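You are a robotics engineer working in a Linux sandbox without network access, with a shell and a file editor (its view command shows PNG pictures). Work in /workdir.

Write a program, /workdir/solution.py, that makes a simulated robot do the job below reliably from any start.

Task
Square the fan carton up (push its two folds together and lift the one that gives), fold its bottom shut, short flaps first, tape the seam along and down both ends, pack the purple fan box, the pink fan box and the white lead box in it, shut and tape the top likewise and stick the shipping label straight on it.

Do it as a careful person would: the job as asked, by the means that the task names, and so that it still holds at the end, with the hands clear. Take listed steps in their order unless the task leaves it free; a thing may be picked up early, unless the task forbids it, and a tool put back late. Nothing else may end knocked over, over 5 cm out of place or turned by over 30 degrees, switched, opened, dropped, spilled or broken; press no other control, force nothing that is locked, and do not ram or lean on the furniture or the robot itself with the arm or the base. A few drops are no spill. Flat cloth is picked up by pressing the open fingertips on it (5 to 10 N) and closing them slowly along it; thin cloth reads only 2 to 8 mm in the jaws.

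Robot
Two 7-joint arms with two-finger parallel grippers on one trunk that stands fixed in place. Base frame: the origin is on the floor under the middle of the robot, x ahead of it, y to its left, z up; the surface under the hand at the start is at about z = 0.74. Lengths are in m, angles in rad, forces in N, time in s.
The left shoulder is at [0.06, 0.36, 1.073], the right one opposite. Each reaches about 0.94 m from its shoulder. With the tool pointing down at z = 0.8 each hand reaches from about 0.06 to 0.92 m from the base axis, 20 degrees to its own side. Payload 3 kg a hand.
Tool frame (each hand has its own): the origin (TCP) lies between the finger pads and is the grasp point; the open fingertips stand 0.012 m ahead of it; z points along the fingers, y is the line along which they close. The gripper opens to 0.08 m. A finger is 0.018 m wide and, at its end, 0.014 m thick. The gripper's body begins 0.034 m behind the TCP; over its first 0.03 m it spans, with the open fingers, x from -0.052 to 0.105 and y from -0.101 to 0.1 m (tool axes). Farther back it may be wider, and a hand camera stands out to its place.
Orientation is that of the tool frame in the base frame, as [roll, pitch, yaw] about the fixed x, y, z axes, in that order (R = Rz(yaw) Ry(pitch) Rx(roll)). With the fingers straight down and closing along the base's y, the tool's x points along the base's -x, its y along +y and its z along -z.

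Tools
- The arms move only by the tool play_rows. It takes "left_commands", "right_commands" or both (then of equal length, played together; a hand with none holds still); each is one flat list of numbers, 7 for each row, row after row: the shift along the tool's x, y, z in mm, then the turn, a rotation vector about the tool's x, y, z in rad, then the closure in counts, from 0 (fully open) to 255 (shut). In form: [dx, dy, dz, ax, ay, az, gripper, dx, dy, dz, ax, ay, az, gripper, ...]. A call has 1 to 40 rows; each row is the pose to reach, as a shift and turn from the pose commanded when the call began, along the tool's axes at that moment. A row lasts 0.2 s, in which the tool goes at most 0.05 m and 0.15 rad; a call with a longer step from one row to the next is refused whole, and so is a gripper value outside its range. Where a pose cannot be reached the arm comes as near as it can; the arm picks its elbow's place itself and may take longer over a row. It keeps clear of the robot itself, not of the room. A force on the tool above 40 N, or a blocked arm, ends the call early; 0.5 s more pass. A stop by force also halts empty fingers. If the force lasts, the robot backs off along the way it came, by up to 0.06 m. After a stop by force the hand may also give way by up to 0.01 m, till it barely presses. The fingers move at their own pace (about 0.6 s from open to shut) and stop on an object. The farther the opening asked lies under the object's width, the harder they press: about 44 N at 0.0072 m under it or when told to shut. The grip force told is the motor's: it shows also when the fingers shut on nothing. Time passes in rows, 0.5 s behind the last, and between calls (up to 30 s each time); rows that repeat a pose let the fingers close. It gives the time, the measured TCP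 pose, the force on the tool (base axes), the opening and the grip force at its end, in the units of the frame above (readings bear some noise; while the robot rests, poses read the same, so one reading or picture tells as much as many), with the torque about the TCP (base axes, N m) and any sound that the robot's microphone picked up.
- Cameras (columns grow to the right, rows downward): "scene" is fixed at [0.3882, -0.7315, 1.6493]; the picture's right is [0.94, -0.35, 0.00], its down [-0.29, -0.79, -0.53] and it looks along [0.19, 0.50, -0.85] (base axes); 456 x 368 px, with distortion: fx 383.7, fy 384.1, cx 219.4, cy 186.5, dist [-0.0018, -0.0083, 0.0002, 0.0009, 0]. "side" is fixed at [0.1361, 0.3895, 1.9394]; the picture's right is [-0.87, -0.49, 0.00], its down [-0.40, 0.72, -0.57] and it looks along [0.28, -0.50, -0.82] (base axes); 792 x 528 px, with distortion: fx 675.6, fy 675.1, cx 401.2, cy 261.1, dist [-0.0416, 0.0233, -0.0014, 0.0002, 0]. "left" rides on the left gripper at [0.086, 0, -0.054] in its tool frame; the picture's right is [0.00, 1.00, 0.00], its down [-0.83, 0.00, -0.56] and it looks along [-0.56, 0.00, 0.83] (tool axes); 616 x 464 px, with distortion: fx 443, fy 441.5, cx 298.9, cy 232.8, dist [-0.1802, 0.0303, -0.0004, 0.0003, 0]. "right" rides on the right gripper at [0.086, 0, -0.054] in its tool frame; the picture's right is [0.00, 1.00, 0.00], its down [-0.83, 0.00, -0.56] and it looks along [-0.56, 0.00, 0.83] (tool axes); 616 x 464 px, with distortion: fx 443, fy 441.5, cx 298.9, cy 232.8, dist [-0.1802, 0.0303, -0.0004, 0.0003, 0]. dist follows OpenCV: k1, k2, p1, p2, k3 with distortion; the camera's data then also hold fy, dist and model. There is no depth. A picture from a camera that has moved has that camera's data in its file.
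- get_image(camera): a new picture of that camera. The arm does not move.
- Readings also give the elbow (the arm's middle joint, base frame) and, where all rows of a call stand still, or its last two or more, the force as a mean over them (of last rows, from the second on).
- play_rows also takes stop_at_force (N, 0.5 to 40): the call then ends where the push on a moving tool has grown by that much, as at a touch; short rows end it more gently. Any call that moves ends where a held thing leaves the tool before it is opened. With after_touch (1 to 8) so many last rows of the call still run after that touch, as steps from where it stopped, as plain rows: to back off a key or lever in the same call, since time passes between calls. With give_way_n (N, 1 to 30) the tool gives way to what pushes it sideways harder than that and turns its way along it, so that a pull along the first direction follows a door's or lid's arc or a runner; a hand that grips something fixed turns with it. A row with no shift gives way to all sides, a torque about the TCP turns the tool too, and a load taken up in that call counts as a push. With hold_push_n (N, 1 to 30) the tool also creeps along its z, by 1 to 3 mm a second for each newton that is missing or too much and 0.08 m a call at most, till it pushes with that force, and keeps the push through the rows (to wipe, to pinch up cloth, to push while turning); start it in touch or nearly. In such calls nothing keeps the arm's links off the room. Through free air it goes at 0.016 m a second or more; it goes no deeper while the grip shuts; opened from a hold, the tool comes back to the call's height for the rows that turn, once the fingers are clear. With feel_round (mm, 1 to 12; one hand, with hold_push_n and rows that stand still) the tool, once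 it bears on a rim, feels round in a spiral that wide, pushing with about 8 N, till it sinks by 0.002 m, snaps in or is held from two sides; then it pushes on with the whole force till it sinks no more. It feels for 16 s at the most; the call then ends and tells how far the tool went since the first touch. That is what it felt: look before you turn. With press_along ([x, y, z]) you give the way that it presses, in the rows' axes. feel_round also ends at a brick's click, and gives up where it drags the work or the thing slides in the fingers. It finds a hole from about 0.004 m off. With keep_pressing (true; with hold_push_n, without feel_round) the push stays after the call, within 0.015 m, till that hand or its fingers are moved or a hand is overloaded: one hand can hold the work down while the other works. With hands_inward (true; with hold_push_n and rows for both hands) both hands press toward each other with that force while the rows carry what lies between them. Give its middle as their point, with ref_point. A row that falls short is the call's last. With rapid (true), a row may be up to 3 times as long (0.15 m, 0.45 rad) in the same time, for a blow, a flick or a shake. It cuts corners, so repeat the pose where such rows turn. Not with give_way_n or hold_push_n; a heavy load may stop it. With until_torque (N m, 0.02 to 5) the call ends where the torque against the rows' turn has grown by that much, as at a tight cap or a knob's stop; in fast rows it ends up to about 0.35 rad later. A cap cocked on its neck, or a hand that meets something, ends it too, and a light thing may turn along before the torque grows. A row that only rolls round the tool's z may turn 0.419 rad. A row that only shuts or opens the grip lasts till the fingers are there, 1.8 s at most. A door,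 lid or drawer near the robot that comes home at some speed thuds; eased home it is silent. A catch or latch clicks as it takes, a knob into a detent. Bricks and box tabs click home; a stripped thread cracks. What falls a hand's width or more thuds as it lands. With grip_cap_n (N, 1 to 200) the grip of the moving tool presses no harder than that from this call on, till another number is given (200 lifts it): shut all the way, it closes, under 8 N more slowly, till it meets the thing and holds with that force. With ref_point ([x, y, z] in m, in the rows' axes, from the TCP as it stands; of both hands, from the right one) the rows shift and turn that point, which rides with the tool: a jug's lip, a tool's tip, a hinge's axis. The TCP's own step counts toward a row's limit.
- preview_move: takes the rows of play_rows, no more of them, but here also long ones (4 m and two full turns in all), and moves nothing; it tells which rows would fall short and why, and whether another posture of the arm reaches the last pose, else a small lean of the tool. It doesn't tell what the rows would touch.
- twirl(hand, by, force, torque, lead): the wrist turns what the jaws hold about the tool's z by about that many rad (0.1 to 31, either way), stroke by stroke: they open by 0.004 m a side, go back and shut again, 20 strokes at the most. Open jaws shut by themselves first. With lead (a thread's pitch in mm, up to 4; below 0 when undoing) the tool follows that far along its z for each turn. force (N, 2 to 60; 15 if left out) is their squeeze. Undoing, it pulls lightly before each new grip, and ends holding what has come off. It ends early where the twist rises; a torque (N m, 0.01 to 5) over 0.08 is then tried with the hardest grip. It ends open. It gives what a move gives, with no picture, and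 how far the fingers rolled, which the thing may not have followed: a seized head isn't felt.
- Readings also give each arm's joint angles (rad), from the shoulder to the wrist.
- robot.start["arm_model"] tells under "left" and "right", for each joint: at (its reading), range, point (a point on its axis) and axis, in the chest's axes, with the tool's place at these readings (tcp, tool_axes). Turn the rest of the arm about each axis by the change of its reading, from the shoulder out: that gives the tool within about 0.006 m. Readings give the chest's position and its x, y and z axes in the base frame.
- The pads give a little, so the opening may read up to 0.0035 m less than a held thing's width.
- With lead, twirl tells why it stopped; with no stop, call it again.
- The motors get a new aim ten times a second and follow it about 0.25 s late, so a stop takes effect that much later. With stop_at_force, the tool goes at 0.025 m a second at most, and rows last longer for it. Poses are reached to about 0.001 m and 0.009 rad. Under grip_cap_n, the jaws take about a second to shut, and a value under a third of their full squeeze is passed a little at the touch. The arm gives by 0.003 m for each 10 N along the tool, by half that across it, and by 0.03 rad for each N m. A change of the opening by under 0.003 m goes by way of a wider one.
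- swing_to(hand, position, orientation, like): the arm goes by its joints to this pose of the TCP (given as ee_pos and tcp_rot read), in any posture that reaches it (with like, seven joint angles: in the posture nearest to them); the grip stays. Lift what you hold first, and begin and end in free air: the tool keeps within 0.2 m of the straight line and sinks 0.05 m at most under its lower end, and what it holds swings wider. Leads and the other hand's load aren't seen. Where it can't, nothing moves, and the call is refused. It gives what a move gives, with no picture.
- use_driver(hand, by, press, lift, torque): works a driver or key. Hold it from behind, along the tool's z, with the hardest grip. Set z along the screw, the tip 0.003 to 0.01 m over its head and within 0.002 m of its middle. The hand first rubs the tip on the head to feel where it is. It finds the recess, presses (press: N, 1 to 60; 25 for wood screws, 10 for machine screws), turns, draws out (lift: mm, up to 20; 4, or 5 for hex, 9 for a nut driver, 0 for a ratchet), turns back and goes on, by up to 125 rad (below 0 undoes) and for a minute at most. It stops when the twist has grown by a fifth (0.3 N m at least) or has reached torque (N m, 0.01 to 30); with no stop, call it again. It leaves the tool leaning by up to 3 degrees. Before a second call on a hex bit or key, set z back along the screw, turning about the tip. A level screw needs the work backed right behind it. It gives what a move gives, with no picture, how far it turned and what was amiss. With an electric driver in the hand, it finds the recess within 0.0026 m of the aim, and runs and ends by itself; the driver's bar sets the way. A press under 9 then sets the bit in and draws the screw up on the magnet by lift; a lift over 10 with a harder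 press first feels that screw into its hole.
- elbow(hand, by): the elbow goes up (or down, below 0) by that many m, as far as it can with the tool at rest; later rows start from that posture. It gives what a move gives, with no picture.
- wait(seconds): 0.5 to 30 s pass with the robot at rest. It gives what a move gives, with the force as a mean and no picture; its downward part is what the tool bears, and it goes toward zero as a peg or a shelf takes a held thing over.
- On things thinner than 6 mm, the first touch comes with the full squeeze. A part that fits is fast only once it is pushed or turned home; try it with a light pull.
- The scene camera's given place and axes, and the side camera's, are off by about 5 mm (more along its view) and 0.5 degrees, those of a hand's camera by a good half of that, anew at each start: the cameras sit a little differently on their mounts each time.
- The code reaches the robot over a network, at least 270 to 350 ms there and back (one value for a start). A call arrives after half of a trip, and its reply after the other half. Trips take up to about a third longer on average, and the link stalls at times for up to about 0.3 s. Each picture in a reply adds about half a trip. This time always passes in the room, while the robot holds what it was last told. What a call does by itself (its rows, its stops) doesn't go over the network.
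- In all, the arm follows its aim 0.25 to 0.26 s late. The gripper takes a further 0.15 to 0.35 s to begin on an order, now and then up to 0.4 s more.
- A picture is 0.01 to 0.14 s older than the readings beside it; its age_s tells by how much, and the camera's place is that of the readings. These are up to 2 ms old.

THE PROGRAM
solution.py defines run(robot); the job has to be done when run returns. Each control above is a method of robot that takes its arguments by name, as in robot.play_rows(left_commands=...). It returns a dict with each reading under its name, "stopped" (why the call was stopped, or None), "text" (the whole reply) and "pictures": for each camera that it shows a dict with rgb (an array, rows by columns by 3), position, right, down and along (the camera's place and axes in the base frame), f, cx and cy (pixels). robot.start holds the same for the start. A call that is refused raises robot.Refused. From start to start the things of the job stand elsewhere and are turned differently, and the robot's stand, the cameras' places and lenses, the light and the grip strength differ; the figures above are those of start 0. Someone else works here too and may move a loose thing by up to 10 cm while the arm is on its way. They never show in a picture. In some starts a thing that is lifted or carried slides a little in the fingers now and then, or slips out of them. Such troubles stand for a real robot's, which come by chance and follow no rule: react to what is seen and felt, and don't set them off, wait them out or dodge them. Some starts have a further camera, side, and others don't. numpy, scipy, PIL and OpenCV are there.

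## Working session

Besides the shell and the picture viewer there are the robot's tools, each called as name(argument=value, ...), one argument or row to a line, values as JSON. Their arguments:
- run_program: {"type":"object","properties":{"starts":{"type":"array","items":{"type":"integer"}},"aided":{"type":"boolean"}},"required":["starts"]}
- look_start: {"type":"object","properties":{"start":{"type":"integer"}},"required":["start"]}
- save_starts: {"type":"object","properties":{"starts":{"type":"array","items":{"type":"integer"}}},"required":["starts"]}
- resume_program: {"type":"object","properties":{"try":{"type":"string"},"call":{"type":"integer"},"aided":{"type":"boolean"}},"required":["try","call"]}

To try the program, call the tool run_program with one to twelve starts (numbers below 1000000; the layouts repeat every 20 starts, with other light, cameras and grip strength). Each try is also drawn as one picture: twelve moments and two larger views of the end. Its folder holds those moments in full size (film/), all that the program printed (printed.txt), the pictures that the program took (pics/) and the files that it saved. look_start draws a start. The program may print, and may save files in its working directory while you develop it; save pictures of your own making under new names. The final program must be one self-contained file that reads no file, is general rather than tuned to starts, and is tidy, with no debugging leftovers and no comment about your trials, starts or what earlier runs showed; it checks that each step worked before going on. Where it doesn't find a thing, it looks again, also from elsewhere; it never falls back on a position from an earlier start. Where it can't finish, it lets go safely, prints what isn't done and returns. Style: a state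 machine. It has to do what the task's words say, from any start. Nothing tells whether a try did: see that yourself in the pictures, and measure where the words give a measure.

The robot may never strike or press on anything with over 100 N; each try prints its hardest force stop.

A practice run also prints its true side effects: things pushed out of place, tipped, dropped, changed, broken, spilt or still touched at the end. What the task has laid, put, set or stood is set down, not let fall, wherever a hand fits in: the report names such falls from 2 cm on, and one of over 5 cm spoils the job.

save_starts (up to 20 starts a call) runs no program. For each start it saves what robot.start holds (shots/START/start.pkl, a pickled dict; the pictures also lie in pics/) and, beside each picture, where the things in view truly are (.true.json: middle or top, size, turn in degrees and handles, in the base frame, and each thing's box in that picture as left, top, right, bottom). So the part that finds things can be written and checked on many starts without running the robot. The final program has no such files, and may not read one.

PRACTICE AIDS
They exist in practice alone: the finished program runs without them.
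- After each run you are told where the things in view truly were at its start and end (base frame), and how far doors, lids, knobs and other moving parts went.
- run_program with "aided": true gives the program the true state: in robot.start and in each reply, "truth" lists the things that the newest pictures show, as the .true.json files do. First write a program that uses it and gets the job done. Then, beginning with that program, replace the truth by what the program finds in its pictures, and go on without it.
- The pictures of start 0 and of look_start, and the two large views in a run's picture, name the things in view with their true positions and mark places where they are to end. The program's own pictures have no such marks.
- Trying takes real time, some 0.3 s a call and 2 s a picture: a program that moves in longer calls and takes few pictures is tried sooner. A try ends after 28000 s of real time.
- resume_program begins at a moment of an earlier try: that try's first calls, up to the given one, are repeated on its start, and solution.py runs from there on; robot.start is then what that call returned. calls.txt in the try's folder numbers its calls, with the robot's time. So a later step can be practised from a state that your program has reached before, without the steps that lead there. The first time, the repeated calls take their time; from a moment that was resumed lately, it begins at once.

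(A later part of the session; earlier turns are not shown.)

```bash
cd /workdir && sed -n 500,690p job.py
```

```text
        return ' '.join(self.hands.heard).split('snap')[-1].count('rip')

    def start_tape(self):
        """Stick the tape's end on the far wall and roll it up to the edge."""
        hands = self.hands
        self.gun_grip = GUN_GRIP
        self.end_lean = min(END_LEANS, key=lambda lean: hands.plan(right=self.tape_path(lean))['right'][2] + lean / 12)
        path = self.tape_path(self.end_lean)
        hands.go_home('right')
        hands.move(right=path[0], speed=0.1, spin=0.4)
        hands.prepare(right=path)
        hands.move(right=path[1], dwell=2)
        pivot = handle_pivot(self.handle_widths, self.eyes.handle_widths())
        require(-4 < pivot < 8, 'the tape gun has slid in the fingers')
        self.gun_grip = GUN_GRIP @ pose(turn=rotation(Y, -pivot * (pivot > 1.1)))
        if self.holding_down:
            hands.bear(13, 0.012, left=-Z)
        hands.move(right=self.tape_path(self.end_lean)[1:3], speed=0.08, dwell=3)
        self.weight = hands.force('right')[2]
        for firmness in (1, 1.4, 1.8):
            hands.heard.clear()
            wall = self.feel_wall(-OUTER_LENGTH - ROLLER - 0.008, -TAPE_DOWN, FIRST_LEAN)
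            self.roll_on_wall(wall, (-TAPE_DOWN, FIRST_LEAN, 0.007 * firmness), (-0.034, -10, 0.009 * firmness),
                              (-0.012, TOP_LEAN, 0.011 * firmness))
            if self.rips() > 1:
                break
            hands.move(right=self.gun_pose(wall - 0.012, -0.012, TOP_LEAN), speed=0.04)
        require(self.rips(), 'the tape did not take')
        c = self.carton
        self.carton = Carton(*c.point(wall + OUTER_LENGTH + ROLLER, 0, 0)[:2], c.direction, c.corner, c.rim)
        return self.run_tape

    def run_tape(self):
        """Roll the tape along the seam; half way, the left hand steps aside."""
        hands = self.hands

        def roll(depth, *stages):
            for along, lean in stages:
                hands.move(right=self.gun_pose(along, ROLLER - depth, lean), speed=0.04, spin=0.3, dwell=2)
                depth += hands.bear(8, 0.025, lambda: hands.force('right')[2] - self.weight, right=-Z)
            return depth

        hands.move(right=[self.gun_pose(-OUTER_LENGTH - ROLLER + 0.007, 0, TOP_LEAN),
                          self.gun_pose(-OUTER_LENGTH - ROLLER + 0.010, 0.012, TOP_LEAN)], speed=0.03)
        sunk = roll(0, (-OUTER_LENGTH + 0.008, TOP_LEAN), (-0.07, TOP_LEAN), (-0.03, TOP_LEAN))
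        require(self.rips() > 3, 'the tape did not follow the seam')
        if self.holding_down:
            aside = self.holds()[-1]
            hands.move(left=[shifted(hands.aim['left'], Z * 0.03), shifted(aside, Z * 0.03), shifted(aside, Z * 0.005)], dwell=2)
            hands.bear(14, 0.017, left=-Z)
        roll(sunk, (0.05, -18), (OUTER_LENGTH - 0.008, -28))
        return self.end_tape

    def end_tape(self):
        """Roll the tape down the near wall and cut it."""
        hands, lean = self.hands, self.end_lean
        off_wall = OUTER_LENGTH + ROLLER + 0.007
        hands.move(right=[self.gun_pose(OUTER_LENGTH + 0.014, 0.011, -38), self.gun_pose(off_wall, -0.003, lean)], speed=0.03, spin=0.3)
        hands.heard.clear()
        top, firmness = -UNDER_EDGE, 1
        for _ in range(3):
            wall = self.feel_wall(off_wall, top, lean)
            stages = np.linspace((top, lean, 0.006 * firmness), (-TAPE_DOWN, lean, 0.01 * firmness), 6)
            if not self.roll_on_wall(wall, *stages):
                top -= 0.007
            elif hands.heard.count('rip') > 1 or firmness > 1.5:
                break
            else:
                firmness += 0.4
            hands.shift(right=self.carton.end * 0.02, speed=0.04)
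        self.roll_on_wall(wall, (-TAPE_DOWN, CUT_LEAN, 0.004))
        hands.move(right=self.tape_path(lean)[-4:-1], speed=0.06, spin=0.4)
        require('snap' in hands.heard, 'the tape was not cut')
        if self.holding_down:
            hands.move(left=[shifted(hands.aim['left'], Z * 0.04), self.holds()[0]])
            self.holding_down = False
        hands.park('left')
        return self.return_gun

    def return_gun(self):
        self.put_gun(self.eyes.gun_home)
        return self.check_tape

    def recover_gun(self):
        """Find the gun wherever it has got to, and lay it in its place again."""
        attitude = self.eyes.gun_attitude()
        if attitude != 'upright':
            {'on edge': self.topple_gun, 'overturned': self.flip_gun}[attitude]()
            return self.recover_gun
        if not self.holding_down and not alike(self.eyes.places['gun'], self.eyes.gun_home, 0.03, 15):
            self.take_gun()
            self.put_gun(self.eyes.gun_home)
        return self.check_tape

    def topple_gun(self):
        """Tip the gun off its edge, by the top of its roll."""
        place = self.eyes.places['handle']
        turn = axes(-Z, heading(place[2] + 90))
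        stroke = [pose(placed((HANDLE_TO_ROLL, aside, up), lying(place)), turn, (0, 0, TIP))
                  for aside, up in ((-0.09, 0.16), (-0.09, 0.092), (0.025, 0.1), (0.025, 0.18))]
        self.hands.opening['right'] = 0
        self.hands.prepare(right=stroke)
        require(not self.hands.move(right=stroke[1], speed=0.025, stop_at_force=6), 'no room beside the tape gun')
        self.hands.move(right=stroke[2:], speed=0.06)

    def flip_gun(self):
        """Raise the gun by the end of its handle till it hangs in the fingers, turn it round, and lay it down again."""
        hands, back = self.hands, heading(225)
        end = np.array([self.eyes.edge + 0.07, self.eyes.gun_home[1] - 0.10, TABLE + 0.045])

        def lifting(place):
            behind = -heading(place[2])
            nose, tail = placed([(GUN_NOSE, 0, 0), (GUN_TAIL + 0.017, 0, 0.02)] + X * HANDLE_TO_ROLL, lying(place))
            pinch, slanted = (pose(nose + rotation(np.cross(behind, Z), angle) @ (tail - nose), leaning(behind, lean, behind))
                              for angle, lean in ((0, -15), (45, 0)))
            return {'right': [shifted(pinch, Z * 0.27), shifted(pinch, Z * 0.1), pinch, slanted, shifted(slanted, Z * 0.11)]}

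        def laying(top):
            """Down an arc that is wider than the gun is long, so that its nose trails on the table and cannot jam."""
            return [pose(end - back * 0.33 * (1 - cos(angle)) + Z * (top - end[2]) * sin(angle), leaning(back, min(25, angle / 2), -back))
                    for angle in range(90, -1, -10)]

        hands.opening['right'] = 0.056
        pinch, *lift = self.close_in('handle', lifting)['right'][2:]
        require(not hands.move(right=pinch, speed=0.025, stop_at_force=8), 'no room over the tape gun')
        hands.grip(right=0, squeeze=14)
        require(hands.holds('right', HANDLE_WIDTH), 'the tape gun was missed')
        self.eyes.places['gun'] = self.eyes.gun_home
        hands.move(right=lift, speed=0.08)
        hands.prepare(right=laying(TABLE + 0.335))
        hands.touch(3, right=back * 0.02 - Z * 0.06)
        hands.move(right=laying(hands.aim['right'][2, 3])[1:], speed=0.06)
        hands.touch(4, right=-Z * 0.025)
        hands.grip(right=0.052)
        hands.shift(right=Z * 0.1)

    def check_tape(self):
        if self.holding_down:
            return self.fetch_gun
        self.find_carton(self.carton, SHUT)
        if not self.eyes.taped(self.carton):
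            return self.hold_down
        self.to_do.pop(0)
        return self.turn_over if self.to_pack else self.face_feeder

    # ----- turning over -----

    def carry_clamped(self, goal, holds):
        """Clamp the shut carton, take it through these holds (middle, direction, roll, pitch) and set it down at the goal."""
        hands = self.hands
        approach = [clamping(*holds[0], up, 0.015) for up in (0.13, 0)]
        carried = [clamping(*hold, 0, -0.004) for hold in holds[:-1]] + [clamping(*holds[-1], 0.008, -0.004)]
        released = [clamping(*holds[-1], up, gap) for up, gap in ((0, 0.012), (0.03, 0.03), (0.16, 0.05))]

        hands.opening.update(left=WIDE_OPEN, right=WIDE_OPEN)
        hands.prepare(**together(approach, carried, released))
        hands.move(**together(approach), speed=0.12)
        hands.move(*carried[0], speed=0.025, dwell=2)
        across = heading(holds[0][1] + 90)
        require((hands.force('right') - hands.force('left')) @ across > 6, 'the carton is not clamped')
        self.put_down = self.lower_carton
        hands.move(**together(carried), speed=0.07, spin=0.45)
        hands.touch(3, left=-Z * 0.016, right=-Z * 0.016)
        self.put_down, self.carton = None, goal
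        hands.move(**together(released), speed=0.08)

    def line_up(self):
        """Take the shut carton, as it stands, to a free place in line with the table; over the boxes, if it is empty."""
        c, lift = self.carton, 0.09 if self.to_pack else 0
        goal = Carton(*self.packing_place().place, c.rim)
        way = [(c, 0), *((c.towards(goal, share), lift) for share in np.linspace(0, 1, 7)), (goal, 0)]
        self.carry_clamped(goal, [(on.point(0, 0, up - CLAMP_HEIGHT), on.direction, 0, 80) for on, up in way])
        self.find_carton(goal, SHUT)

    def turn_over(self):
        if self.carton.direction > ASKEW:
            self.line_up()
        c, goal = self.carton, self.packing_place()
        start, end = c.point(0, 0, CLAMP_HEIGHT - WALL), goal.point(0, 0, -CLAMP_HEIGHT)
        aloft = np.array([*end[:2], TABLE + 0.225])
        lifted = [(start + (aloft - start) * [s, s, 1], c.direction + (goal.direction - c.direction) * s, 0, 45 * (1 - s * s))
                  for s in np.linspace(0, 1, 11)]
        rolled = [(aloft, goal.direction, roll, 0) for roll in np.linspace(0, -180, 13)[1:]]
        lowered = [(aloft + (end - aloft) * s, goal.direction, -180, 31 * min(1, 2 * s)) for s in np.linspace(0, 1, 7)[1:]]
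        self.carry_clamped(goal, [(start, c.direction, 0, 45), *lifted, *rolled, *lowered])
        return self.check_turned

    def check_turned(self):
        upright = self.carton.rim == RIM_UPRIGHT
        self.find_carton(self.carton, OPEN if upright else SHUT)
        return self.pack if upright else self.turn_over
```

```bash
cd /workdir && cat core.py
```

```text
"""Squares a flat carton up, tapes its bottom, packs three boxes in it, tapes its top and labels it.

`run` steps through the states of `Job`. The job sees through `Eyes` and acts through `Hands`.
"""
from collections import Counter
from contextlib import suppress
from functools import partial
from itertools import product

import cv2
import numpy as np
from scipy.ndimage import binary_fill_holes
from scipy.spatial.transform import Rotation

# ---------------------------------------------------------------------------
# Geometry. Lengths are in metres, angles in degrees, poses are 4 x 4 matrices.
# ---------------------------------------------------------------------------

X, Y, Z = np.eye(3)
norm = np.linalg.norm
inv = np.linalg.inv


def cos(angle):
    return np.cos(np.radians(angle))


def sin(angle):
    return np.sin(np.radians(angle))


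def unit(v):
    return np.asarray(v, float) / norm(v)


def heading(angle):
    """The level unit vector at this bearing."""
    return np.array([cos(angle), sin(angle), 0.0])


def bearing(v):
    return np.degrees(np.arctan2(v[1], v[0]))


def wrap(angle, period=360):
    return (angle + period / 2) % period - period / 2


def rotation(axis, angle):
    return Rotation.from_rotvec(unit(axis) * np.radians(angle)).as_matrix()


def axes(along, side):
    """The orientation whose z is `along` and whose x lies towards `side`."""
    z = unit(along)
    x = unit(side - z * (side @ z))
    return np.column_stack([x, np.cross(z, x), z])


def leaning(side, angle, camera):
    """Fingers down, the camera towards `camera`, then the wrist leant over towards `side`."""
    return rotation(np.cross(Z, side), angle) @ axes(-Z, camera)


def pose(point=(0, 0, 0), turn=np.eye(3), at=(0, 0, 0)):
    """The pose with orientation `turn` that puts its own point `at` on `point`."""
    result = np.eye(4)
    result[:3, :3] = turn
    result[:3, 3] = np.asarray(point, float) - turn @ np.asarray(at, float)
    return result


def placed(points, p):
    return np.asarray(points) @ p[:3, :3].T + p[:3, 3]


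def shifted(p, by):
    return pose(p[:3, 3] + by, p[:3, :3])


def turned(p, axis, angle, about):
    return pose(about, rotation(axis, angle), about) @ p


def step_between(a, b):
    """Shift and rotation vector from pose a to pose b, in the axes of a."""
    return a[:3, :3].T @ (b[:3, 3] - a[:3, 3]), Rotation.from_matrix(a[:3, :3].T @ b[:3, :3]).as_rotvec()


def blend(a, b, share):
    shift, turn = step_between(a, b)
    return a @ pose(shift * share, Rotation.from_rotvec(turn * share).as_matrix())


def resample(paths, longest, widest):
    """Cut paths that are played together into equal numbers of small steps."""
    rows = [[] for _ in paths]
    for k in range(1, max(map(len, paths))):
        legs = [(path[min(k - 1, len(path) - 1)], path[min(k, len(path) - 1)]) for path in paths]
        steps = [step_between(*leg) for leg in legs]
        count = max(1, int(np.ceil(max(max(norm(d) / longest, norm(a) / widest) for d, a in steps) - 1e-6)))
        for row, leg in zip(rows, legs):
            row += [blend(*leg, i / count) for i in range(1, count + 1)]
    return rows


class Trouble(Exception):
    """A step did not work."""


# ---------------------------------------------------------------------------
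# The arms
# ---------------------------------------------------------------------------

HANDS = ('left', 'right')
TIP = 0.012                     # the fingertips, ahead of the tool's origin
FINGER_WIDTH, FINGER_THICKNESS = 0.018, 0.014
WIDE_OPEN = 0.08
WRIST, CAMERA = (0, 0, -0.207), (0.10, 0, -0.07)   # in the tool's frame
HOME = {'left': (0.46, 0.30, 1.33), 'right': (0.48, -0.46, 1.35)}   # of the wrists, where the hands are free to turn
PARKED = {'left': (0.36, 0.58, 1.40), 'right': (0.38, -0.56, 1.40)}  # and where they are out of each other's way
SAFE_HEIGHT = 1.07              # of the tool, over all that stands on the table
PLAN_STEP = (0.04, 0.2)         # metres and radians between the poses of a plan
FIXED_BALLS = 5                 # how many of an arm's balls lie in its foot and shoulder
HAND_BALLS = np.array([(0, -0.07, -0.07, 0.035), (0, 0.07, -0.07, 0.035), (*CAMERA, 0.02), (0.045, 0.045, -0.13, 0.03),
                       (0, 0, -0.14, 0.046), (0, 0, -0.2, 0.05), (0, 0, -0.245, 0.045)])    # they fill it out: centre, radius


def other(hand):
    return HANDS[hand == 'left']


def hand_balls(*poses):
    return np.vstack([np.column_stack([placed(HAND_BALLS[:, :3], p), HAND_BALLS[:, 3]]) for p in poses])


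def gaps(arms, balls):
    """How far each of many arms is from the nearest of these balls."""
    return (norm(arms[:, :, None, :3] - balls[:, :3], axis=3) - arms[:, :, None, 3] - balls[:, 3]).min((1, 2))


class Arm:
    """Kinematics of one arm, worked for many postures at a time."""

    def __init__(self, start, hand):
        model = start['arm_model'][hand]
        chest = pose(start['chest position'], np.array(start['chest axes']).T)
        self.rest = np.array(model['at'])
        self.low, self.high = np.array(model['range']).T
        self.low[3] = 0.5       # the elbow is straight here
        self.points = np.array(model['point']) @ chest[:3, :3].T + chest[:3, 3]
        self.axes = np.array([unit(a) for a in np.array(model['axis']) @ chest[:3, :3].T])
        tool = np.array(model['tool_axes'])
        self.tool = chest @ pose(model['tcp'], axes(tool[2], tool[0]))
        self.skew = np.cross(np.eye(3), self.axes[:, None])
        self.shoulder = self.points[0]
        self.overhang = CAMERA  # the point of the hand or its load that stands out most, in the tool's frame

    def chain(self, joints):
        """Tool position, tool orientation, joint points and joint axes of each posture."""
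        change = (joints - self.rest)[..., None, None]
        turns = np.eye(3) + np.sin(change) * self.skew + (1 - np.cos(change)) * (self.skew @ self.skew)
        turn, shift = np.tile(np.eye(3), (len(joints), 1, 1)), 0
        points, directions = np.empty((2, len(joints), 7, 3))
        for i in range(7):
            points[:, i] = turn @ self.points[i] + shift
            directions[:, i] = turn @ self.axes[i]
            turn = turn @ turns[:, i]
            shift = points[:, i] - turn @ self.points[i]
        return turn @ self.tool[:3, 3] + shift, turn @ self.tool[:3, :3], points, directions

    def solve(self, joints, goal, rounds, moving=np.ones(7)):
        """Bring each posture to the pose with the least joint motion, as the robot does."""
        for _ in range(rounds):
            place, turn, points, directions = self.chain(joints)
            twist = Rotation.from_matrix(goal[:3, :3] @ turn.transpose(0, 2, 1)).as_rotvec()
            error = np.hstack([goal[:3, 3] - place, 0.3 * twist])
            levers = np.dstack([np.cross(directions, place[:, None] - points), 0.3 * directions]) * moving[:, None]
            square = levers.transpose(0, 2, 1) @ levers + 1e-4 * np.eye(6)
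            change = (levers @ np.linalg.solve(square, error[..., None]))[..., 0]
            change /= np.maximum(1, np.abs(change).max(1, keepdims=True) / 0.5)
            joints = np.clip(joints + change, self.low, self.high)
        return joints, norm(error, axis=1), points, directions

    def balls(self, points, directions):
        """Balls that fill out the arm in each posture, from its foot to the wrist."""
        shoulder, upper, elbow, wrist = points[:, 0], points[:, 2], points[:, 3], points[:, 4]
        forearm, inward = -np.sign(self.shoulder[1]) * directions[:, 4:6].transpose(1, 0, 2)
        balls = [*[(shoulder - Z * down, 0.065) for down in (0.2, 0.1)],
                 *[(shoulder + directions[:, 1] * out, 0.072) for out in (-0.07, 0, 0.07)],
                 *[(shoulder + (upper - shoulder) * share, 0.065) for share in (0.35, 0.65, 1)], (elbow, 0.09),
                 *[(wrist - forearm * back + inward * out, radius) for back, out, radius in
                   ((0.3, 0, 0.06), (0.22, 0.01, 0.06), (0.14, 0.07, 0.035), (0.07, 0.085, 0.035), (0, 0.08, 0.042), (0, 0, 0.053))]]
        return np.stack([np.column_stack([centre, np.full(len(centre), radius)]) for centre, radius in balls], axis=1)

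    def best_posture(self, rows, obstacles):
        """The posture from which these poses follow best, the strain of it, and the arm's balls at each pose.

        Strain grows as joints near their ends, and as the arm nears each pose's obstacles or what its hand carries,
        and as the elbow sinks, swings round or sticks out.
        """
        seeds = np.array([[0, 0.2, swivel, 2, twist, 1.2, roll] for swivel in np.linspace(-1.8, 1.8, 13)
                          for twist in (-2, -0.7, 0.7, 2) for roll in (-2.6, -0.8, 1)])
        first, error, _, _ = self.solve(seeds, rows[0], 25, moving=np.array([1, 1, 0, 1, 1, 1, 1]))
        first = first[error < 1e-3]
        if not len(first):
            return None, np.inf, [np.empty((0, 4))] * len(rows)
        joints = first = first[np.unique(first.round(1), axis=0, return_index=True)[1]]
        worst, trail = np.zeros((8, len(first))), []
        for goal, others in zip(rows, obstacles):
            joints, error, points, directions = self.solve(joints, goal, 3)
            margin = np.minimum(joints - self.low, self.high - joints).min(1)
            elbow, wrist, arm = points[:, 3], points[:, 4], self.balls(points, directions)
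            own_room = gaps(arm[:, :12], np.array([[*placed(self.overhang, goal), 0]]))
            sideways = np.cross(wrist - self.shoulder, Z)
            swung = abs(((elbow - self.shoulder) * sideways).sum(1)) / norm(sideways, axis=1)
            worst = np.maximum(worst, [1 - margin / 0.45, error / 0.004, (0.08 - gaps(arm, others)) / 0.04, (0.07 - own_room) / 0.03,
                                       (self.shoulder[2] + 0.12 - elbow[:, 2]) / 0.2, swung / 0.35, abs(joints - first)[:, 2] - 1.5,
                                       (abs(elbow[:, 1]) - np.maximum(0.56, abs(wrist[:, 1]))) / 0.06])
            trail.append(arm)
        strain = (worst ** 2).sum(0) + 0.03 * first[:, 2] ** 2 + 0.01 * first[:, 4] ** 2
        best = np.argmin(strain)
        return first[best], strain[best], [arm[best] for arm in trail]


class Hands:
    """Both hands: what they were last told, what they read, and the moves that the job is made of."""

    def __init__(self, robot):
        self.robot = robot
        self.reply = robot.start
        self.arms = {hand: Arm(robot.start, hand) for hand in HANDS}
        self.aim = {hand: self.measured(hand) for hand in HANDS}
        self.opening = {hand: self.gap(hand) for hand in HANDS}
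        self.home, self.ahead = dict(HOME), dict.fromkeys(HANDS, 0)
        self.heard = []

    def load(self, hand, overhang=CAMERA, ahead=0):
        """Note what now stands out from a hand, and how much farther ahead its home is for that load."""
        self.arms[hand].overhang, self.ahead[hand] = overhang, ahead

    def at_home(self, hand, turn):
        return pose(self.home[hand] + self.ahead[hand] * (X - Z / 2), turn, WRIST)

    def measured(self, hand):
        turn = Rotation.from_euler('xyz', self.reply[hand + '_tcp_rot']).as_matrix()
        return pose(self.reply[hand + '_ee_pos'], turn)

    def force(self, hand):
        return np.array(self.reply[hand + '_force'])

    def torque(self, hand):
        return np.array(self.reply[hand + '_moment'])

    def gap(self, hand):
        return self.reply[hand + '_finger_gap']

    def holds(self, hand, width):
        return max(width - 0.004, 0.0015) < self.gap(hand) < width + 0.004

    def wait(self, seconds):
        self.reply = self.robot.wait(seconds=seconds)

    def move(self, left=None, right=None, speed=0.2, spin=0.65, dwell=0, **options):
        """Take either hand or both through a pose or a list of poses. Tells whether a touch ended it."""
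        goals = {hand: path for hand, path in zip(HANDS, (left, right)) if path is not None}
        paths = [[self.aim[hand]] + (path if isinstance(path, list) else [path]) for hand, path in goals.items()]
        rows = [row + row[-1:] * dwell for row in resample(paths, speed * 0.2, spin * 0.2)]
        for first in range(0, len(rows[0]), 40):
            if self._play({hand: row[first:first + 40] for hand, row in zip(goals, rows)}, options):
                return True
        return False

    def _play(self, rows, options):
        commands = {}
        for hand, poses in rows.items():
            closure = round(255 * float(np.clip(1 - self.opening[hand] / WIDE_OPEN, 0, 1)))
            steps = [step_between(self.aim[hand], p) for p in poses]
            commands[hand + '_commands'] = [float(v) for d, a in steps for v in (*(d * 1000), *a, closure)]
        self.reply = self.robot.play_rows(**commands, **options)
        stopped, text = self.reply['stopped'], self.reply['text']
        self.heard += self.reply.get('heard', '').split(', ')
        touched = bool(stopped) and 'as much as was asked' in text
        for hand, poses in rows.items():
            if touched:
                way = poses[-1][:3, 3] - self.aim[hand][:3, 3]
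                gone = (self.measured(hand)[:3, 3] - self.aim[hand][:3, 3]) @ way / max(way @ way, 1e-9)
                self.aim[hand] = blend(self.aim[hand], poses[-1], gone)
            else:
                self.aim[hand] = poses[-1]
        if stopped:
            self.settle(*(set(HANDS) - set(rows)))
        warnings = [words for words in ('out of reach', 'leant on') if words in text]
        if (stopped and not touched) or warnings:
            self.settle(*(HANDS if 'is now the measured one' in text else rows))
            raise Trouble('a move went wrong: %s' % (stopped or warnings[0]))
        return touched

    def settle(self, *hands):
        """Count further moves from where the hands really are."""
        for hand in hands:
            self.aim[hand] = self.measured(hand)

    def shift(self, left=None, right=None, **options):
        """Move either hand or both by a vector."""
        goals = {hand: shifted(self.aim[hand], by) for hand, by in zip(HANDS, (left, right)) if by is not None}
        return self.move(**goals, **options)

    def touch(self, force, left=None, right=None):
        """Move on by a vector, at the most, until something is met. Tells whether it was."""
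        return self.shift(left, right, speed=0.02, stop_at_force=force)

    def bear(self, force, reach, push=None, stiffness=2500, **ways):
        """Move either hand or both on along their ways till they push with this force. Tells how far that was.

        Unlike a touch, this leaves the other hand's push as it is.
        """
        gone = 0
        while gone < reach:
            missing = force - (push() if push else np.mean([-self.force(hand) @ way for hand, way in ways.items()]))
            if missing < min(0.12 * force, 1.5):
                return gone
            step = min(missing / stiffness, reach - gone + 1e-4)
            self.shift(**{hand: way * step for hand, way in ways.items()}, speed=0.03, dwell=2)
            gone += step
        raise Trouble('nothing to press on for: %s' % ' and '.join(ways))

    def grip(self, left=None, right=None, squeeze=200):
        """Set the opening of either hand or both, standing still."""
        hands = {hand: gap for hand, gap in zip(HANDS, (left, right)) if gap is not None}
        self.opening.update(hands)
        self.move(**{hand: self.aim[hand] for hand in hands}, dwell=2, grip_cap_n=squeeze)

    def round_trips(self, paths):
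        """The poses in which the hands go from home along their paths, in step, and back."""
        length = max(map(len, paths.values()))
        trips = [[self.at_home(hand, path[0][:3, :3]), *path, *path[-1:] * (length - len(path)),
                  self.at_home(hand, path[-1][:3, :3])] for hand, path in paths.items()]
        return {hand: trip[:1] + rows for hand, trip, rows in zip(paths, trips, resample(trips, *PLAN_STEP))}

    def plan(self, clear_of=(), later=(), **paths):
        """For each hand: its pose at home, the posture to begin its path in, and the strain.

        A single hand keeps clear of the resting arm, and of that hand's poses `clear_of`.
        Its path goes on through the poses `later`, by which time that arm has left.
        """
        trips, plans = self.round_trips({hand: [*path, *later] for hand, path in paths.items()}), {}
        if len(paths) == 1:
            (hand, rows), = trips.items()
            resting = self.arms[other(hand)]
            arm, = resting.balls(*resting.chain(np.array([self.reply[other(hand) + '_joint angles']]))[2:])
            early = len(resample([[rows[0], *paths[hand]]], *PLAN_STEP)[0]) if later else len(rows)
            obstacles = [np.vstack([arm if k <= early else arm[:FIXED_BALLS], hand_balls(self.aim[other(hand)], *clear_of)])
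                         for k in range(len(rows))]
            return {hand: (rows[0], *self.arms[hand].best_posture(rows, obstacles)[:2])}
        trail = [np.empty((0, 4))] * len(trips['left'])
        for hand in ('right', 'left', 'right'):
            obstacles = [np.vstack([arm, hand_balls(p)]) for arm, p in zip(trail, trips[other(hand)])]
            posture, strain, trail = self.arms[hand].best_posture(trips[hand], obstacles)
            plans[hand] = (trips[hand][0], posture, strain)
        return plans

    def strain(self, hand, path):
        """How hard a path is for one arm while the other is parked."""
        rows = self.round_trips({hand: path})[hand]
        return self.arms[hand].best_posture(rows, [np.array([[*PARKED[other(hand)], 0.1]])] * len(rows))[1]

    def park(self, hand):
        self.prepare(**{hand: [pose(PARKED[hand], axes(-Z, -X), WRIST)]})

    def go_home(self, *hands):
        self.move(**{hand: self.at_home(hand, self.aim[hand][:3, :3]) for hand in hands})

    def retreat(self, *hands):
        """Back off, rise and go home, as far as each can be done; where no straight way leads home, swing there."""
        with suppress(Trouble):
            self.shift(**{hand: Z * 0.01 - self.aim[hand][:3, 2] * 0.03 for hand in hands}, speed=0.05)
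        with suppress(Trouble):
            self.shift(**{hand: Z * np.clip(SAFE_HEIGHT - self.aim[hand][2, 3], 0.001, 0.25) for hand in hands}, speed=0.1)
        try:
            self.go_home(*hands)
        except Trouble:
            for hand in hands:
                goal = self.at_home(hand, axes(-Z, -X))
                self.swing(hand, goal, self.plan(**{hand: [goal]})[hand][1])

    def prepare(self, clear_of=(), later=(), **paths):
        """By way of home, bring each hand to the first pose of its path, in a posture that suits all of it."""
        self.go_home(*paths)
        for hand, (home, posture, _) in self.plan(clear_of, later, **paths).items():
            self.swing(hand, home, posture)
        self.move(**{hand: path[0] for hand, path in paths.items()}, dwell=2)

    def swing(self, hand, goal, posture):
        """Go to a pose and posture by the joints; in two halves, if the robot finds no way in one."""
        if posture is None:
            raise Trouble('the %s arm has no posture for its next step' % hand)
        try:
            self._swing(hand, goal, posture)
        except self.robot.Refused:
            half_way = (posture + self.reply[hand + '_joint angles']) / 2
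            (place,), (turn,), _, _ = self.arms[hand].chain(half_way[None])
            self._swing(hand, pose(place, turn), half_way)
            self._swing(hand, goal, posture)

    def _swing(self, hand, goal, posture):
        angles = (Rotation.from_rotvec([1e-4, 2e-4, 0]) * Rotation.from_matrix(goal[:3, :3])).as_euler('xyz')
        self.reply = self.robot.swing_to(hand=hand, position=goal[:3, 3].tolist(), orientation=angles.tolist(),
                                         like=posture.tolist())
        self.aim[hand] = goal
        if self.reply['stopped']:
            self.settle(*HANDS)
            raise Trouble('a swing was cut short: %s' % self.reply['stopped'])
```

```bash
cd /workdir && cat things.py eyes.py; cat topple.py exp_tip.py exp_tipa.py mk.sh
```

```text
# ---------------------------------------------------------------------------
# The things of the job. The place of one that lies on the table is (x, y, bearing).
# ---------------------------------------------------------------------------

TABLE = 0.74
LENGTH, WIDTH = 0.24, 0.20      # of the carton's panels
HALF_LENGTH, HALF_WIDTH = 0.1218, 0.1018    # from its middle to the middle of the card
CARD = 0.0035
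OUTER_LENGTH, OUTER_WIDTH = HALF_LENGTH + CARD / 2, HALF_WIDTH + CARD / 2
WALL, FLAP = 0.094, 0.10        # between the short flaps' hinges; from hinge to tip
RIM_UPSIDE_DOWN, RIM_UPRIGHT = 0.198, 0.0998    # height of the short flaps' hinges
LONG_HINGE = 0.004              # the long flaps' hinges, over those of the short ones
LID = LONG_HINGE + CARD / 2     # the face of the shut long flaps, likewise
FLAT_HALF = (LENGTH + WIDTH) / 2
# How far the near, far, left and right flap are folded in; those that were let go half way have sprung back.
OPEN, SHUT, SPRUNG = (0, 0, 0, 0), (), [(88, 88, 40, 0), (88, 88, 40, 40)]

ROLL, ROLLER = 0.055, 0.0135    # radii of the gun's roll of tape and of its roller
ROLLER_FROM_ROLL = np.array([0.107, -0.060, 0.029])     # from under the roll's middle, as the gun lies
GUN_GRIP = pose((-0.178, 0.033, 0), np.diag([-1.0, 1, -1]))     # the tool, in the roller's frame
HANDLE_WIDTH = 0.022
GRIP_STIFFNESS = 25             # N m for each radian that the gun is twisted in the jaws
HANDLE_END = (0.119, 0, 0)      # in the tool's frame
GUN_NOSE, GUN_TAIL = 0.121, -0.19   # from the roll's middle

BOXES = {'purple': (0.178, 0.054, 0.076), 'pink': (0.178, 0.054, 0.076), 'white': (0.10, 0.04, 0.04)}
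LABEL_LENGTH, LABEL_WIDTH, FEEDER_HEIGHT = 0.114, 0.092, 0.075


def cuboid(low, high):
    return np.array([(x, y, z) for z in (low[2], high[2]) for x in (low[0], high[0]) for y in (low[1], high[1])])


def block(length, width, top, foot=0):
    return cuboid((-length / 2, -width / 2, foot), (length / 2, width / 2, top))


def disc(radius, height):
    return np.array([heading(angle) * radius + Z * height for angle in range(0, 360, 15)])


def lying(place):
    return pose((place[0], place[1], TABLE), axes(Z, heading(place[2])))


def alike(place, another, distance, angle):
    return norm((place - another) / [distance, distance, angle]) < 1


HANDLE = cuboid((GUN_TAIL, -0.038, 0.016), (-0.059, -0.016, 0.044))
BARE_HANDLE = block(0.118, 0.023, 0.033, 0.005)     # what shows of it when the gun lies wrongly
HANDLE_TO_ROLL = 0.131          # from the middle of that
# The convex parts with which each thing takes up room on the table; the label's is its feeder.
BULK = {'gun': [HANDLE, disc(ROLL, 0), cuboid((0, -0.074, 0), (GUN_NOSE, -0.03, 0))],
        'label': [cuboid((-0.086, -0.06, 0), (0.057, 0.06, 0))],
        **{name: [block(*size)] for name, size in BOXES.items()}}
LABEL_WAY = cuboid((0.05, -0.05, 0), (0.22, 0.035, 0))     # what the hand needs ahead of the feeder


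def rim_points(parts, place):
    """Points every few millimetres round the footprints of these parts."""
    points = []
    for part in parts:
        ring = cv2.convexHull(placed(part, lying(place))[:, :2].astype(np.float32))[:, 0]
        points += [np.linspace(a, b, int(norm(b - a) / 0.005) + 2) for a, b in zip(ring, np.roll(ring, -1, axis=0))]
    return np.vstack(points)


class Carton:
    """A standing carton. `end` points along the seam towards the robot, `side` across it to the right."""

    def __init__(self, x, y, direction, corner, rim):
        self.place, self.rim = np.array([x, y, direction, corner]), rim
        self.middle, self.direction, self.corner = np.array([x, y, TABLE]), direction, corner
        self.end, self.side = heading(direction), heading(direction + corner)

    def point(self, along, across, up):
        """A point by its distances from the middle of the rim."""
        return self.middle + along * self.end + across * self.side + (self.rim + up) * Z

    def towards(self, goal, share):
        """The carton on its way to another place."""
        return Carton(*(self.place + (goal.place - self.place) * share), goal.rim)

    def walls(self):
        return np.array([self.point(*corner) for corner in block(2 * OUTER_LENGTH, 2 * OUTER_WIDTH, LID, -self.rim)])

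    def flaps(self, angles):
        """The near, far, left and right flap, each folded in by its angle."""
        near, far, left, right = angles
        short = [[self.point(sign * (HALF_LENGTH - r * sin(angle)), across, r * cos(angle))
                  for r in (0, FLAP) for across in (-WIDTH / 2, WIDTH / 2)] for sign, angle in ((1, near), (-1, far))]
        long = [[self.point(along, sign * (HALF_WIDTH - r * sin(angle)), LONG_HINGE + r * cos(angle))
                 for r in (0, FLAP) for along in (-LENGTH / 2, LENGTH / 2)] for sign, angle in ((-1, left), (1, right))]
        return list(np.array(short + long))

    def room(self, points, spots=None):
        """How far the nearest of these points is from its footprint, or from the area between spots (along, across)."""
        corners = self.walls() if spots is None else np.array([self.point(*spot, 0) for spot in spots])
        ring = cv2.convexHull(corners[:, :2].astype(np.float32))
        return min(-cv2.pointPolygonTest(ring, (float(x), float(y)), True) for x, y in points)


# For each thing: the middle of the search, from the table's edge; and how far that reaches and sweeps.
WHERE_TO_LOOK = {'flat': ((0.18, -0.28, -90), (0.15, 0.3), 40), 'gun': ((0.25, -0.58, 0), (0.2, 0.3), 60),
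                 'label': ((0.32, 0.08, 180), (0.15, 0.3), 60), **dict.fromkeys(BOXES, ((0.18, 0.12, 180), (0.2, 0.4), 90))}


class Eyes:
    """Finds things with the hands' cameras, and remembers where they were last seen."""

    def __init__(self, robot, hands):
        self.robot, self.hands = robot, hands
        self.grey, self.places, self.latest, self.flap_leans = {}, {}, [], OPEN
        self.edge = self.gun_home = None    # the x of the table's edge; where the gun was first seen
        self.lost, self.tipped = set(), {}  # the boxes that have got away; whether each thing lies on its side
        self.mounts = {hand: Mount() for hand in HANDS}

    def shoot(self, *hands):
        pictures = []
        for hand in hands:
            data = self.robot.get_image(camera=hand)['pictures'][hand]
            if hand not in self.grey:
                self.grey[hand] = table_tone(data['rgb'])
            picture = Picture(data, self.mounts[hand], self.grey[hand], self.hands.gap(hand))
            if len(picture.mount.views) < 7:
                picture.mount.learn(picture)
            pictures.append(picture)
        self.latest = pictures
        return pictures

    def look(self, **poses):
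        self.hands.prepare(**{hand: [p] for hand, p in poses.items()})
        return self.shoot(*poses)

    def lookout(self, hand, target, side, height, tilt):
        """A pose for looking at a point from about this bearing, drawn in towards the shoulder as far as need be."""
        offset = heading(side) * height * np.tan(np.radians(tilt))
        reach = (target + offset - self.hands.arms[hand].shoulder) * [1, 1, 0]
        offset -= reach * max(0, 1 - 0.46 / norm(reach))
        return watching(target, unit(offset), height, np.degrees(np.arctan2(norm(offset), height)))

    def spot(self, name, pictures, guess, reach, sweep, least=0.62):
        """Tells whether the pictures show the thing round the guess, and notes its place."""
        fits = [(*SHAPES[name].find(pictures, guess, reach, sweep), False)]
        if name in self.lost and name in TIPPED_SHAPES:
            fits.append((*TIPPED_SHAPES[name].find(pictures, guess, reach, sweep), True))
        place, sureness, tipped = max(fits, key=lambda fit: fit[1])
        if sureness > max(least, 0.78 * (name == 'white')):
            self.places[name], self.tipped[name] = place, tipped
            return True
        return False

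    def survey(self):
        """Find the table's edge and everything that the job needs."""
        self.places.clear()
        for ahead, aside, height in ((0.53, 0, 0.72), (0.62, 0.07, 0.62), (0.46, -0.07, 0.66)):
            pictures = self.look(left=watching(np.array([ahead, aside + 0.14, TABLE]), -X, height, 10),
                                 right=watching(np.array([ahead, aside - 0.42, TABLE]), -X, height, 10))
            aslant = self.look(left=watching(np.array([ahead + 0.03, 0.10, TABLE]), heading(100), 0.55, 22),
                               right=watching(np.array([ahead + 0.05, -0.32, TABLE]), heading(265), 0.55, 20))
            self.edge = self.edge or table_edge(pictures)
            for views, (name, ((x, y, direction), reach, sweep)) in product((pictures, aslant), WHERE_TO_LOOK.items()):
                if self.edge and name not in self.places:
                    self.spot(name, views, (self.edge + x, y, direction), reach, sweep)
            if len(self.places) == len(WHERE_TO_LOOK):
                self.gun_home = self.places['gun'] if self.gun_home is None else self.gun_home
                return
        raise Trouble('not found: %s' % ', '.join(set(WHERE_TO_LOOK) - set(self.places)))

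    def search(self, hand, last, name):
        """Look round a place for a thing, from one side after another, but not from near the wall beyond the gun."""
        for side in (180, 130, 230):
            view = self.lookout(hand, lying(last)[:3, 3], side, 0.62, 14)
            pictures = self.look(**{hand: shifted(view, Y * max(0, self.gun_home[1] - 0.04 - view[1, 3]))})
            if self.spot(name, pictures, last, 0.28, 180 if name == 'gun' else 90):
                return
        raise Trouble('not found: %s' % name)

    def gun_attitude(self):
        """Find the gun by its handle, and tell how it lies. Only the roll tells the handle's ends apart."""
        def tape(place, start, end):
            return self.latest[0].share('tape', placed(np.linspace(start, end, 24) + X * HANDLE_TO_ROLL, lying(place)))

        self.search('right', self.places['gun'], 'handle')
        self.search('right', self.places['handle'], 'handle')      # with all of the gun in view
        ends = self.places['handle'], self.places['handle'] + Z * 180
        handle = self.places['handle'] = max(ends, key=lambda end: tape(end, (0, -0.085, 0.05), (0, 0.03, 0.05)))
        if self.spot('gun', self.latest, handle, 0.16, 180):
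            roll = lying(self.places['gun'])
            if sum(self.latest[0].share(paint, placed(disc(radius, 0.053), roll)) for paint, radius in (('red', 0.025), ('tape', 0.047))) > 1.15:
                return 'upright'
        self.places['gun'] = handle
        return 'on edge' if tape(handle, (-0.03, 0, 0.07), (0.03, 0, 0.07)) > 0.4 else 'overturned'

    def unmoved(self, name, pictures):
        last = self.places[name]
        place, seen = (TIPPED_SHAPES if self.tipped[name] else SHAPES)[name].fit(pictures, last, (0.012, 0.008, 0.005))
        return seen > 0.45 and alike(place, last, 0.008, 3)

    def views(self, carton, height, hands=HANDS):
        """Sets of pictures of the standing carton, each from other sides."""
        for turn, up in ((0, height), (20, 0.52), (-20, 0.52)):
            sides = {'left': 125 + turn, 'right': 265 + turn}
            yield self.look(**{hand: self.lookout(hand, carton.point(0, 0, 0), sides[hand], up, 29) for hand in hands})

    def carton(self, guess, *states):
        """The standing carton, measured near where it should be, and which of these states its flaps are in; or None."""
        for pictures in self.views(guess, 0.42 if states == (SHUT,) else 0.48):
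            fits = [(*Shape.carton(guess.rim, flaps is SHUT).find(pictures, [*guess.place, *flaps], 0.12, 30), flaps) for flaps in states]
            place, sureness, flaps = max(fits, key=lambda fit: fit[1])
            if sureness > 0.62:
                self.flap_leans = place[4:]
                return Carton(*place[:4], guess.rim), flaps
        return None, None

    def seam(self, guess):
        """The carton, measured by its seam, while the left hand holds it shut."""
        for pictures in self.views(guess, 0.42, ['right']):
            place, sureness = Shape.carton(guess.rim, True).find(pictures, guess.place, 0.05, 15)
            found = sureness > 0.5 and seam_of(pictures[0], Carton(*place, guess.rim))
            if found:
                return found
        raise Trouble('the flaps are not shut')

    def handle_widths(self):
        """How wide the gun's handle looks in the right hand, at a few places along it."""
        picture, = self.shoot('right')
        grid = np.dstack(np.broadcast_arrays(np.linspace(0.058, 0.075, 9)[:, None], np.arange(-0.018, 0.018, 0.0001), -0.015))
        return (picture.sample(picture.likeness('red'), placed(grid, self.hands.measured('right'))) > 0.5).sum(1)

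    def taped(self, carton):
        """Tells whether tape runs along the seam in the latest pictures, and down both ends."""
        seam = carton.point(np.linspace(-0.115, 0.115, 24)[:, None], 0, LID)
        found = [np.any([picture.tape_on(seam, carton.side) for picture in self.latest], axis=0)]
        self.hands.park('left')
        self.hands.opening['right'] = WIDE_OPEN     # so that the fingers hide nothing
        for sign, beyond, height in ((1, 0.12, 0.5), (-1, 0.075, 0.38)):
            wall = carton.point(sign * OUTER_LENGTH, 0, LID - np.linspace(0.010, 0.034, 7)[:, None])
            offset, height = sign * carton.end * beyond + carton.side * 0.14, TABLE + height - wall[3, 2]
            view = watching(wall[3], unit(offset), height, np.degrees(np.arctan2(norm(offset), height)))
            picture, = self.look(right=turned(view, Y, 12 * sign, placed(LENS, view)))
            found.append(picture.tape_on(wall, carton.side))
        return min(map(np.mean, found)) > 0.8

    def inside(self, carton, name, end):
        """Tells whether the latest pictures show this box in the carton, at its far end (-1), middle (0) or near end (1)."""
        length, width, height = BOXES[name]
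        top = [carton.point(end * (LENGTH - width) / 2 + along * width, across * length, height - WALL)
               for along in np.linspace(-0.4, 0.4, 9) for across in np.linspace(-0.45, 0.45, 19)]
        return min(picture.share('card', top) for picture in self.latest) < 0.75

    def label_on(self, carton, across):
        """How far askew the label is on the shut carton in the latest pictures; or None if it is not there."""
        height = carton.rim + LID
        shape = Shape.rigid('white', block(LABEL_LENGTH, LABEL_WIDTH, height + 0.0001, height))
        place, sureness = shape.find(self.latest, (*carton.point(0, across, 0)[:2], carton.direction), 0.05, 30)
        return place[2] - carton.direction if sureness > 0.62 else None
def topple(j,name):
    hands=j.hands; l,w,h=BOXES[name]; pl=j.eyes.places[name]
    pts=j.footprints('gun','label',*[n for n in j.to_pack if n!=name])
    if j.to_do[0]!=SQUARING: pts=np.vstack([pts]+[rim_points([block(.25*k,.26*k,0)],j.carton.place[:3]) for k in (1,.6,.3)])
    else: pts=np.vstack([pts]+[rim_points([block(.44*k,.3*k,0)],j.eyes.places['flat']) for k in (1,.7,.4)])
    pts=pts[::2]
    def room(q):
        a,b=((pts-q[:2])@lying(q)[:2,:2]).T
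        d=min(np.maximum(abs(a)-l/2,abs(b-.04)-.085).min(),np.maximum(abs(a)-.05,abs(b-.13)-.08).min())
        x=placed(cuboid((-l/2,-.03,0),(l/2,.11,0)),lying(q))
        return min(d,x[:,0].min()-j.eyes.edge+.02,j.eyes.edge+.4-x[:,0].max(),j.eyes.places['pink'][1]+.07-x[:,1].max(),.015)-.02*norm((q-pl)[:2])
    def path(pl,q,flip):
        grip=lambda p: pose(lying(p)[:3,3]+Z*(h-.012),axes(-Z,heading(p[2]+flip)),(0,0,TIP))
        a=grip(np.array([*pl[:2],q[2]+wrap(pl[2]-q[2],180)])); g=grip(q); f=heading(q[2]+90); piv=lying(q)[:3,3]+f*w/2
        tip=[shifted(turned(g,np.cross(Z,f),t,piv),Z*.001) for t in (0,15,30,46)]; out=tip[-1]@pose(-Z*.04)
        return [a@pose((.07,0,-.25)),shifted(a,Z*.05),a,shifted(a,Z*.1),shifted(g,Z*.1),*tip,out,shifted(out,Z*.12),shifted(g,Z*.22)]
    Q=sorted((np.array([j.eyes.edge+dx,pl[1]+dy,a]) for dx in (.09,.12,.15,.2) for dy in np.arange(-.24,.21,.03) for a in range(0,360,30)),key=room)[::-1]
    for q,hand,flip in ((q,hand,flip) for q in Q[:12] for hand in HANDS for flip in (0,180)):
        if hands.strain(hand,path(pl,q,flip))<1: break
    else: return print('no topple')
    print('topple',name,hand,q,room(q).round(3))
    hands.park(other(hand)); hands.opening[hand]=0.074
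    p=j.close_in(name,lambda pl:{hand:path(pl,q,flip)})[hand]
    hands.move(**{hand:p[2]},speed=.05); hands.grip(**{hand:0},squeeze=BOX_SQUEEZE)
    hands.move(**{hand:p[3:-3]},speed=.08,spin=.5); hands.grip(**{hand:.08}); hands.move(**{hand:p[-3:]},speed=.1)
    j.eyes.places[name]=np.array([*q[:2],pl[2]])
def topple(j,name):
    hands=j.hands; l,w,h=BOXES[name]; pl=j.eyes.places[name]
    pts=j.footprints('gun','label',*[n for n in j.to_pack if n!=name])
    if j.to_do[0]!=SQUARING: pts=np.vstack([pts]+[rim_points([block(.25*k,.26*k,0)],j.carton.place[:3]) for k in (1,.6,.3)])
    else: pts=np.vstack([pts]+[rim_points([block(.44*k,.3*k,0)],j.eyes.places['flat']) for k in (1,.7,.4)])
    pts=pts[::2]
    def room(q):
        a,b=((pts-q[:2])@lying(q)[:2,:2]).T
        d=min(np.maximum(abs(a)-l/2,abs(b-.04)-.085).min(),np.maximum(abs(a)-.05,abs(b-.13)-.08).min())
        x=placed(cuboid((-l/2,-.03,0),(l/2,.11,0)),lying(q))
        return min(d,x[:,0].min()-j.eyes.edge+.02,j.eyes.edge+.4-x[:,0].max(),j.eyes.places['pink'][1]+.07-x[:,1].max(),.015)-.02*norm((q-pl)[:2])
    def path(pl,q,flip):
        grip=lambda p: pose(lying(p)[:3,3]+Z*(h-.012),axes(-Z,heading(p[2]+flip)),(0,0,TIP))
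        a=grip(np.array([*pl[:2],q[2]+wrap(pl[2]-q[2],180)])); g=grip(q); f=heading(q[2]+90); piv=lying(q)[:3,3]+f*w/2
        tip=[shifted(turned(g,np.cross(Z,f),t,piv),Z*.001) for t in (0,15,30,46)]; out=tip[-1]@pose(-Z*.04)
        return [a@pose((.07,0,-.25)),shifted(a,Z*.05),a,shifted(a,Z*.1),shifted(g,Z*.1),*tip,out,shifted(out,Z*.12),shifted(g,Z*.22)]
    Q=sorted((np.array([j.eyes.edge+dx,pl[1]+dy,a]) for dx in (.09,.12,.15,.2) for dy in np.arange(-.24,.21,.03) for a in range(0,360,30)),key=room)[::-1]
    for q,hand,flip in ((q,hand,flip) for q in Q[:12] for hand in HANDS for flip in (0,180)):
        if hands.strain(hand,path(pl,q,flip))<1: break
    else: return print('no topple')
    print('topple',name,hand,q,room(q).round(3))
    hands.park(other(hand)); hands.opening[hand]=0.074
    p=j.close_in(name,lambda pl:{hand:path(pl,q,flip)})[hand]
    hands.move(**{hand:p[2]},speed=.05); hands.grip(**{hand:0},squeeze=BOX_SQUEEZE)
    hands.move(**{hand:p[3:-3]},speed=.08,spin=.5); hands.grip(**{hand:.08}); hands.move(**{hand:p[-3:]},speed=.1)
    j.eyes.places[name]=np.array([*q[:2],pl[2]])
def experiment(robot):
    todo=[]; k=None; once=[False]; _sv=Job.survey
    def survey(s):
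        nonlocal k
        r=_sv(s)
        if k is None:
            k=[0,2,0,1,3,1][norm(np.array([[0.531, 0.086], [0.434, -0.041], [0.404, 0.074], [0.385, 0.088], [0.369, 0.127], [0.495, 0.035]])-s.eyes.places['purple'][:2],axis=1).argmin()]
            todo.extend([['purple'],['pink'],['purple','pink'],['pink']][k]); once[0]=k==0
        return r
    Job.survey=survey
    _pack=Job.pack
    def pack(s):
        if s.to_pack[0] in todo:
            todo.remove(s.to_pack[0]); topple(s,s.to_pack[0]); raise Trouble('toppled')
        return _pack(s)
    Job.pack=pack
    _fb=Job.find_box
    def find_box(s):
        r=_fb(s); n=s.to_pack[0]; print('   found',n,s.eyes.places[n],s.eyes.tipped[n])
        if k==3: s.eyes.flap_leans=[6]
        return r
    Job.find_box=find_box
    _cb=Job.check_box
    def check_box(s):
        r=_cb(s)
        if r==s.square: s.to_do=[]; return None
        return r
    Job.check_box=check_box
    _t=Eyes.taped
    def taped(s,c):
        r=_t(s,c) and not once[0]; once[0]=False; return r
    Eyes.taped=taped
    globals()['TRIES']=4
    _run(robot)
def topple_side(j,name):
    pl=j.eyes.places[name]; l,w,h=BOXES[name]
    pts=j.footprints('gun','label',*[n for n in j.to_pack if n!=name])
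    if j.to_do[0]!=SQUARING: pts=np.vstack([pts,rim_points([block(.25,.24,0)],j.carton.place[:3])])
    else: pts=np.vstack([pts,rim_points([block(.44,.3,0)],j.eyes.places['flat'])])
    a,b=((pts-pl[:2])@lying(pl)[:2,:2]).T; b=b[abs(a)<l/2+.005]
    return max((min([.3,*(s*b)[s*b>0]])-w/2,s) for s in (-1,1))
def topple(j,name,s):
    hands=j.hands; l,w,h=BOXES[name]
    def path(pl):
        f=heading(pl[2]+90)*s; piv=lying(pl)[:3,3]+f*w/2; R=axes(-Z,f)
        at=lambda a,r: pose(piv+rotation(np.cross(Z,f),a)@(Z*r-f*.005),R,(-.009,0,TIP))
        return {'left':[at(0,h)@pose((0.03,0,-.25)),at(0,h+.04),at(0,h+.006)]+[at(a,h-.002) for a in range(0,49,8)]+[shifted(at(48,h),f*.02+Z*.06),shifted(at(48,h),Z*.2)]}
    hands.park('right'); hands.opening['left']=0.07
    p=j.close_in(name,path)['left']; hands.grip(left=0)
    hands.move(left=p[2:-1],speed=.04); hands.move(left=p[-1])
def experiment(robot):
    j=Job(robot); hands,eyes=j.hands,j.eyes; eyes.survey(); name='purple'; hand='left'
    room,s=topple_side(j,name); print(room,s); topple(j,name,s)
    j.carton=Carton(.5,-.3,180,90,RIM_UPRIGHT)
    for flip in (0,180):
        j.find_box(); print('found',eyes.places[name],eyes.tipped[name])
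        hands.opening[hand]=.074
        j.close_in(name,lambda pl:{hand:chain(j.packing(name,pl,flip,1))[:7]}); print('close',eyes.places[name],eyes.tipped[name])
        st=j.packing(name,eyes.places[name],flip,1); hands.grip(left=.08)
        if st['nudge']: print(hands.move(left=st['nudge'],speed=.025,spin=.3,stop_at_force=8),hands.force(hand))
        print(hands.move(left=st['pick'],speed=.025,stop_at_force=8),hands.force(hand))
        hands.grip(left=0,squeeze=BOX_SQUEEZE); print(hands.gap(hand),hands.reply['left_grasp_force'])
        hands.shift(left=Z*.1,speed=.15,dwell=3); print(hands.gap(hand),hands.force(hand)); robot.get_image(camera='scene')
        hands.shift(left=-Z*.08); hands.touch(3,left=-Z*.03); print((hands.aim[hand]-st['pick'][0])[2,3]); hands.grip(left=.08); hands.shift(left=Z*.1)
#!/bin/bash
cd /workdir
{ cat ${SRC:-core.py things.py sight.py eyes.py job.py}; if [ -n "$1" ]; then echo "REPLAY=('$(basename $(ls -d runs/$1*))',$2)"; else echo "REPLAY=None"; fi; echo "LENIENT=${LENIENT:-0}"; echo "FORCED='${FORCED}'"; echo "EXPERIMENT='${EXP}'"; [ -n "$EXP" ] && cat $EXP; cat dev.py; } > solution.py
python3 -m py_compile solution.py
```

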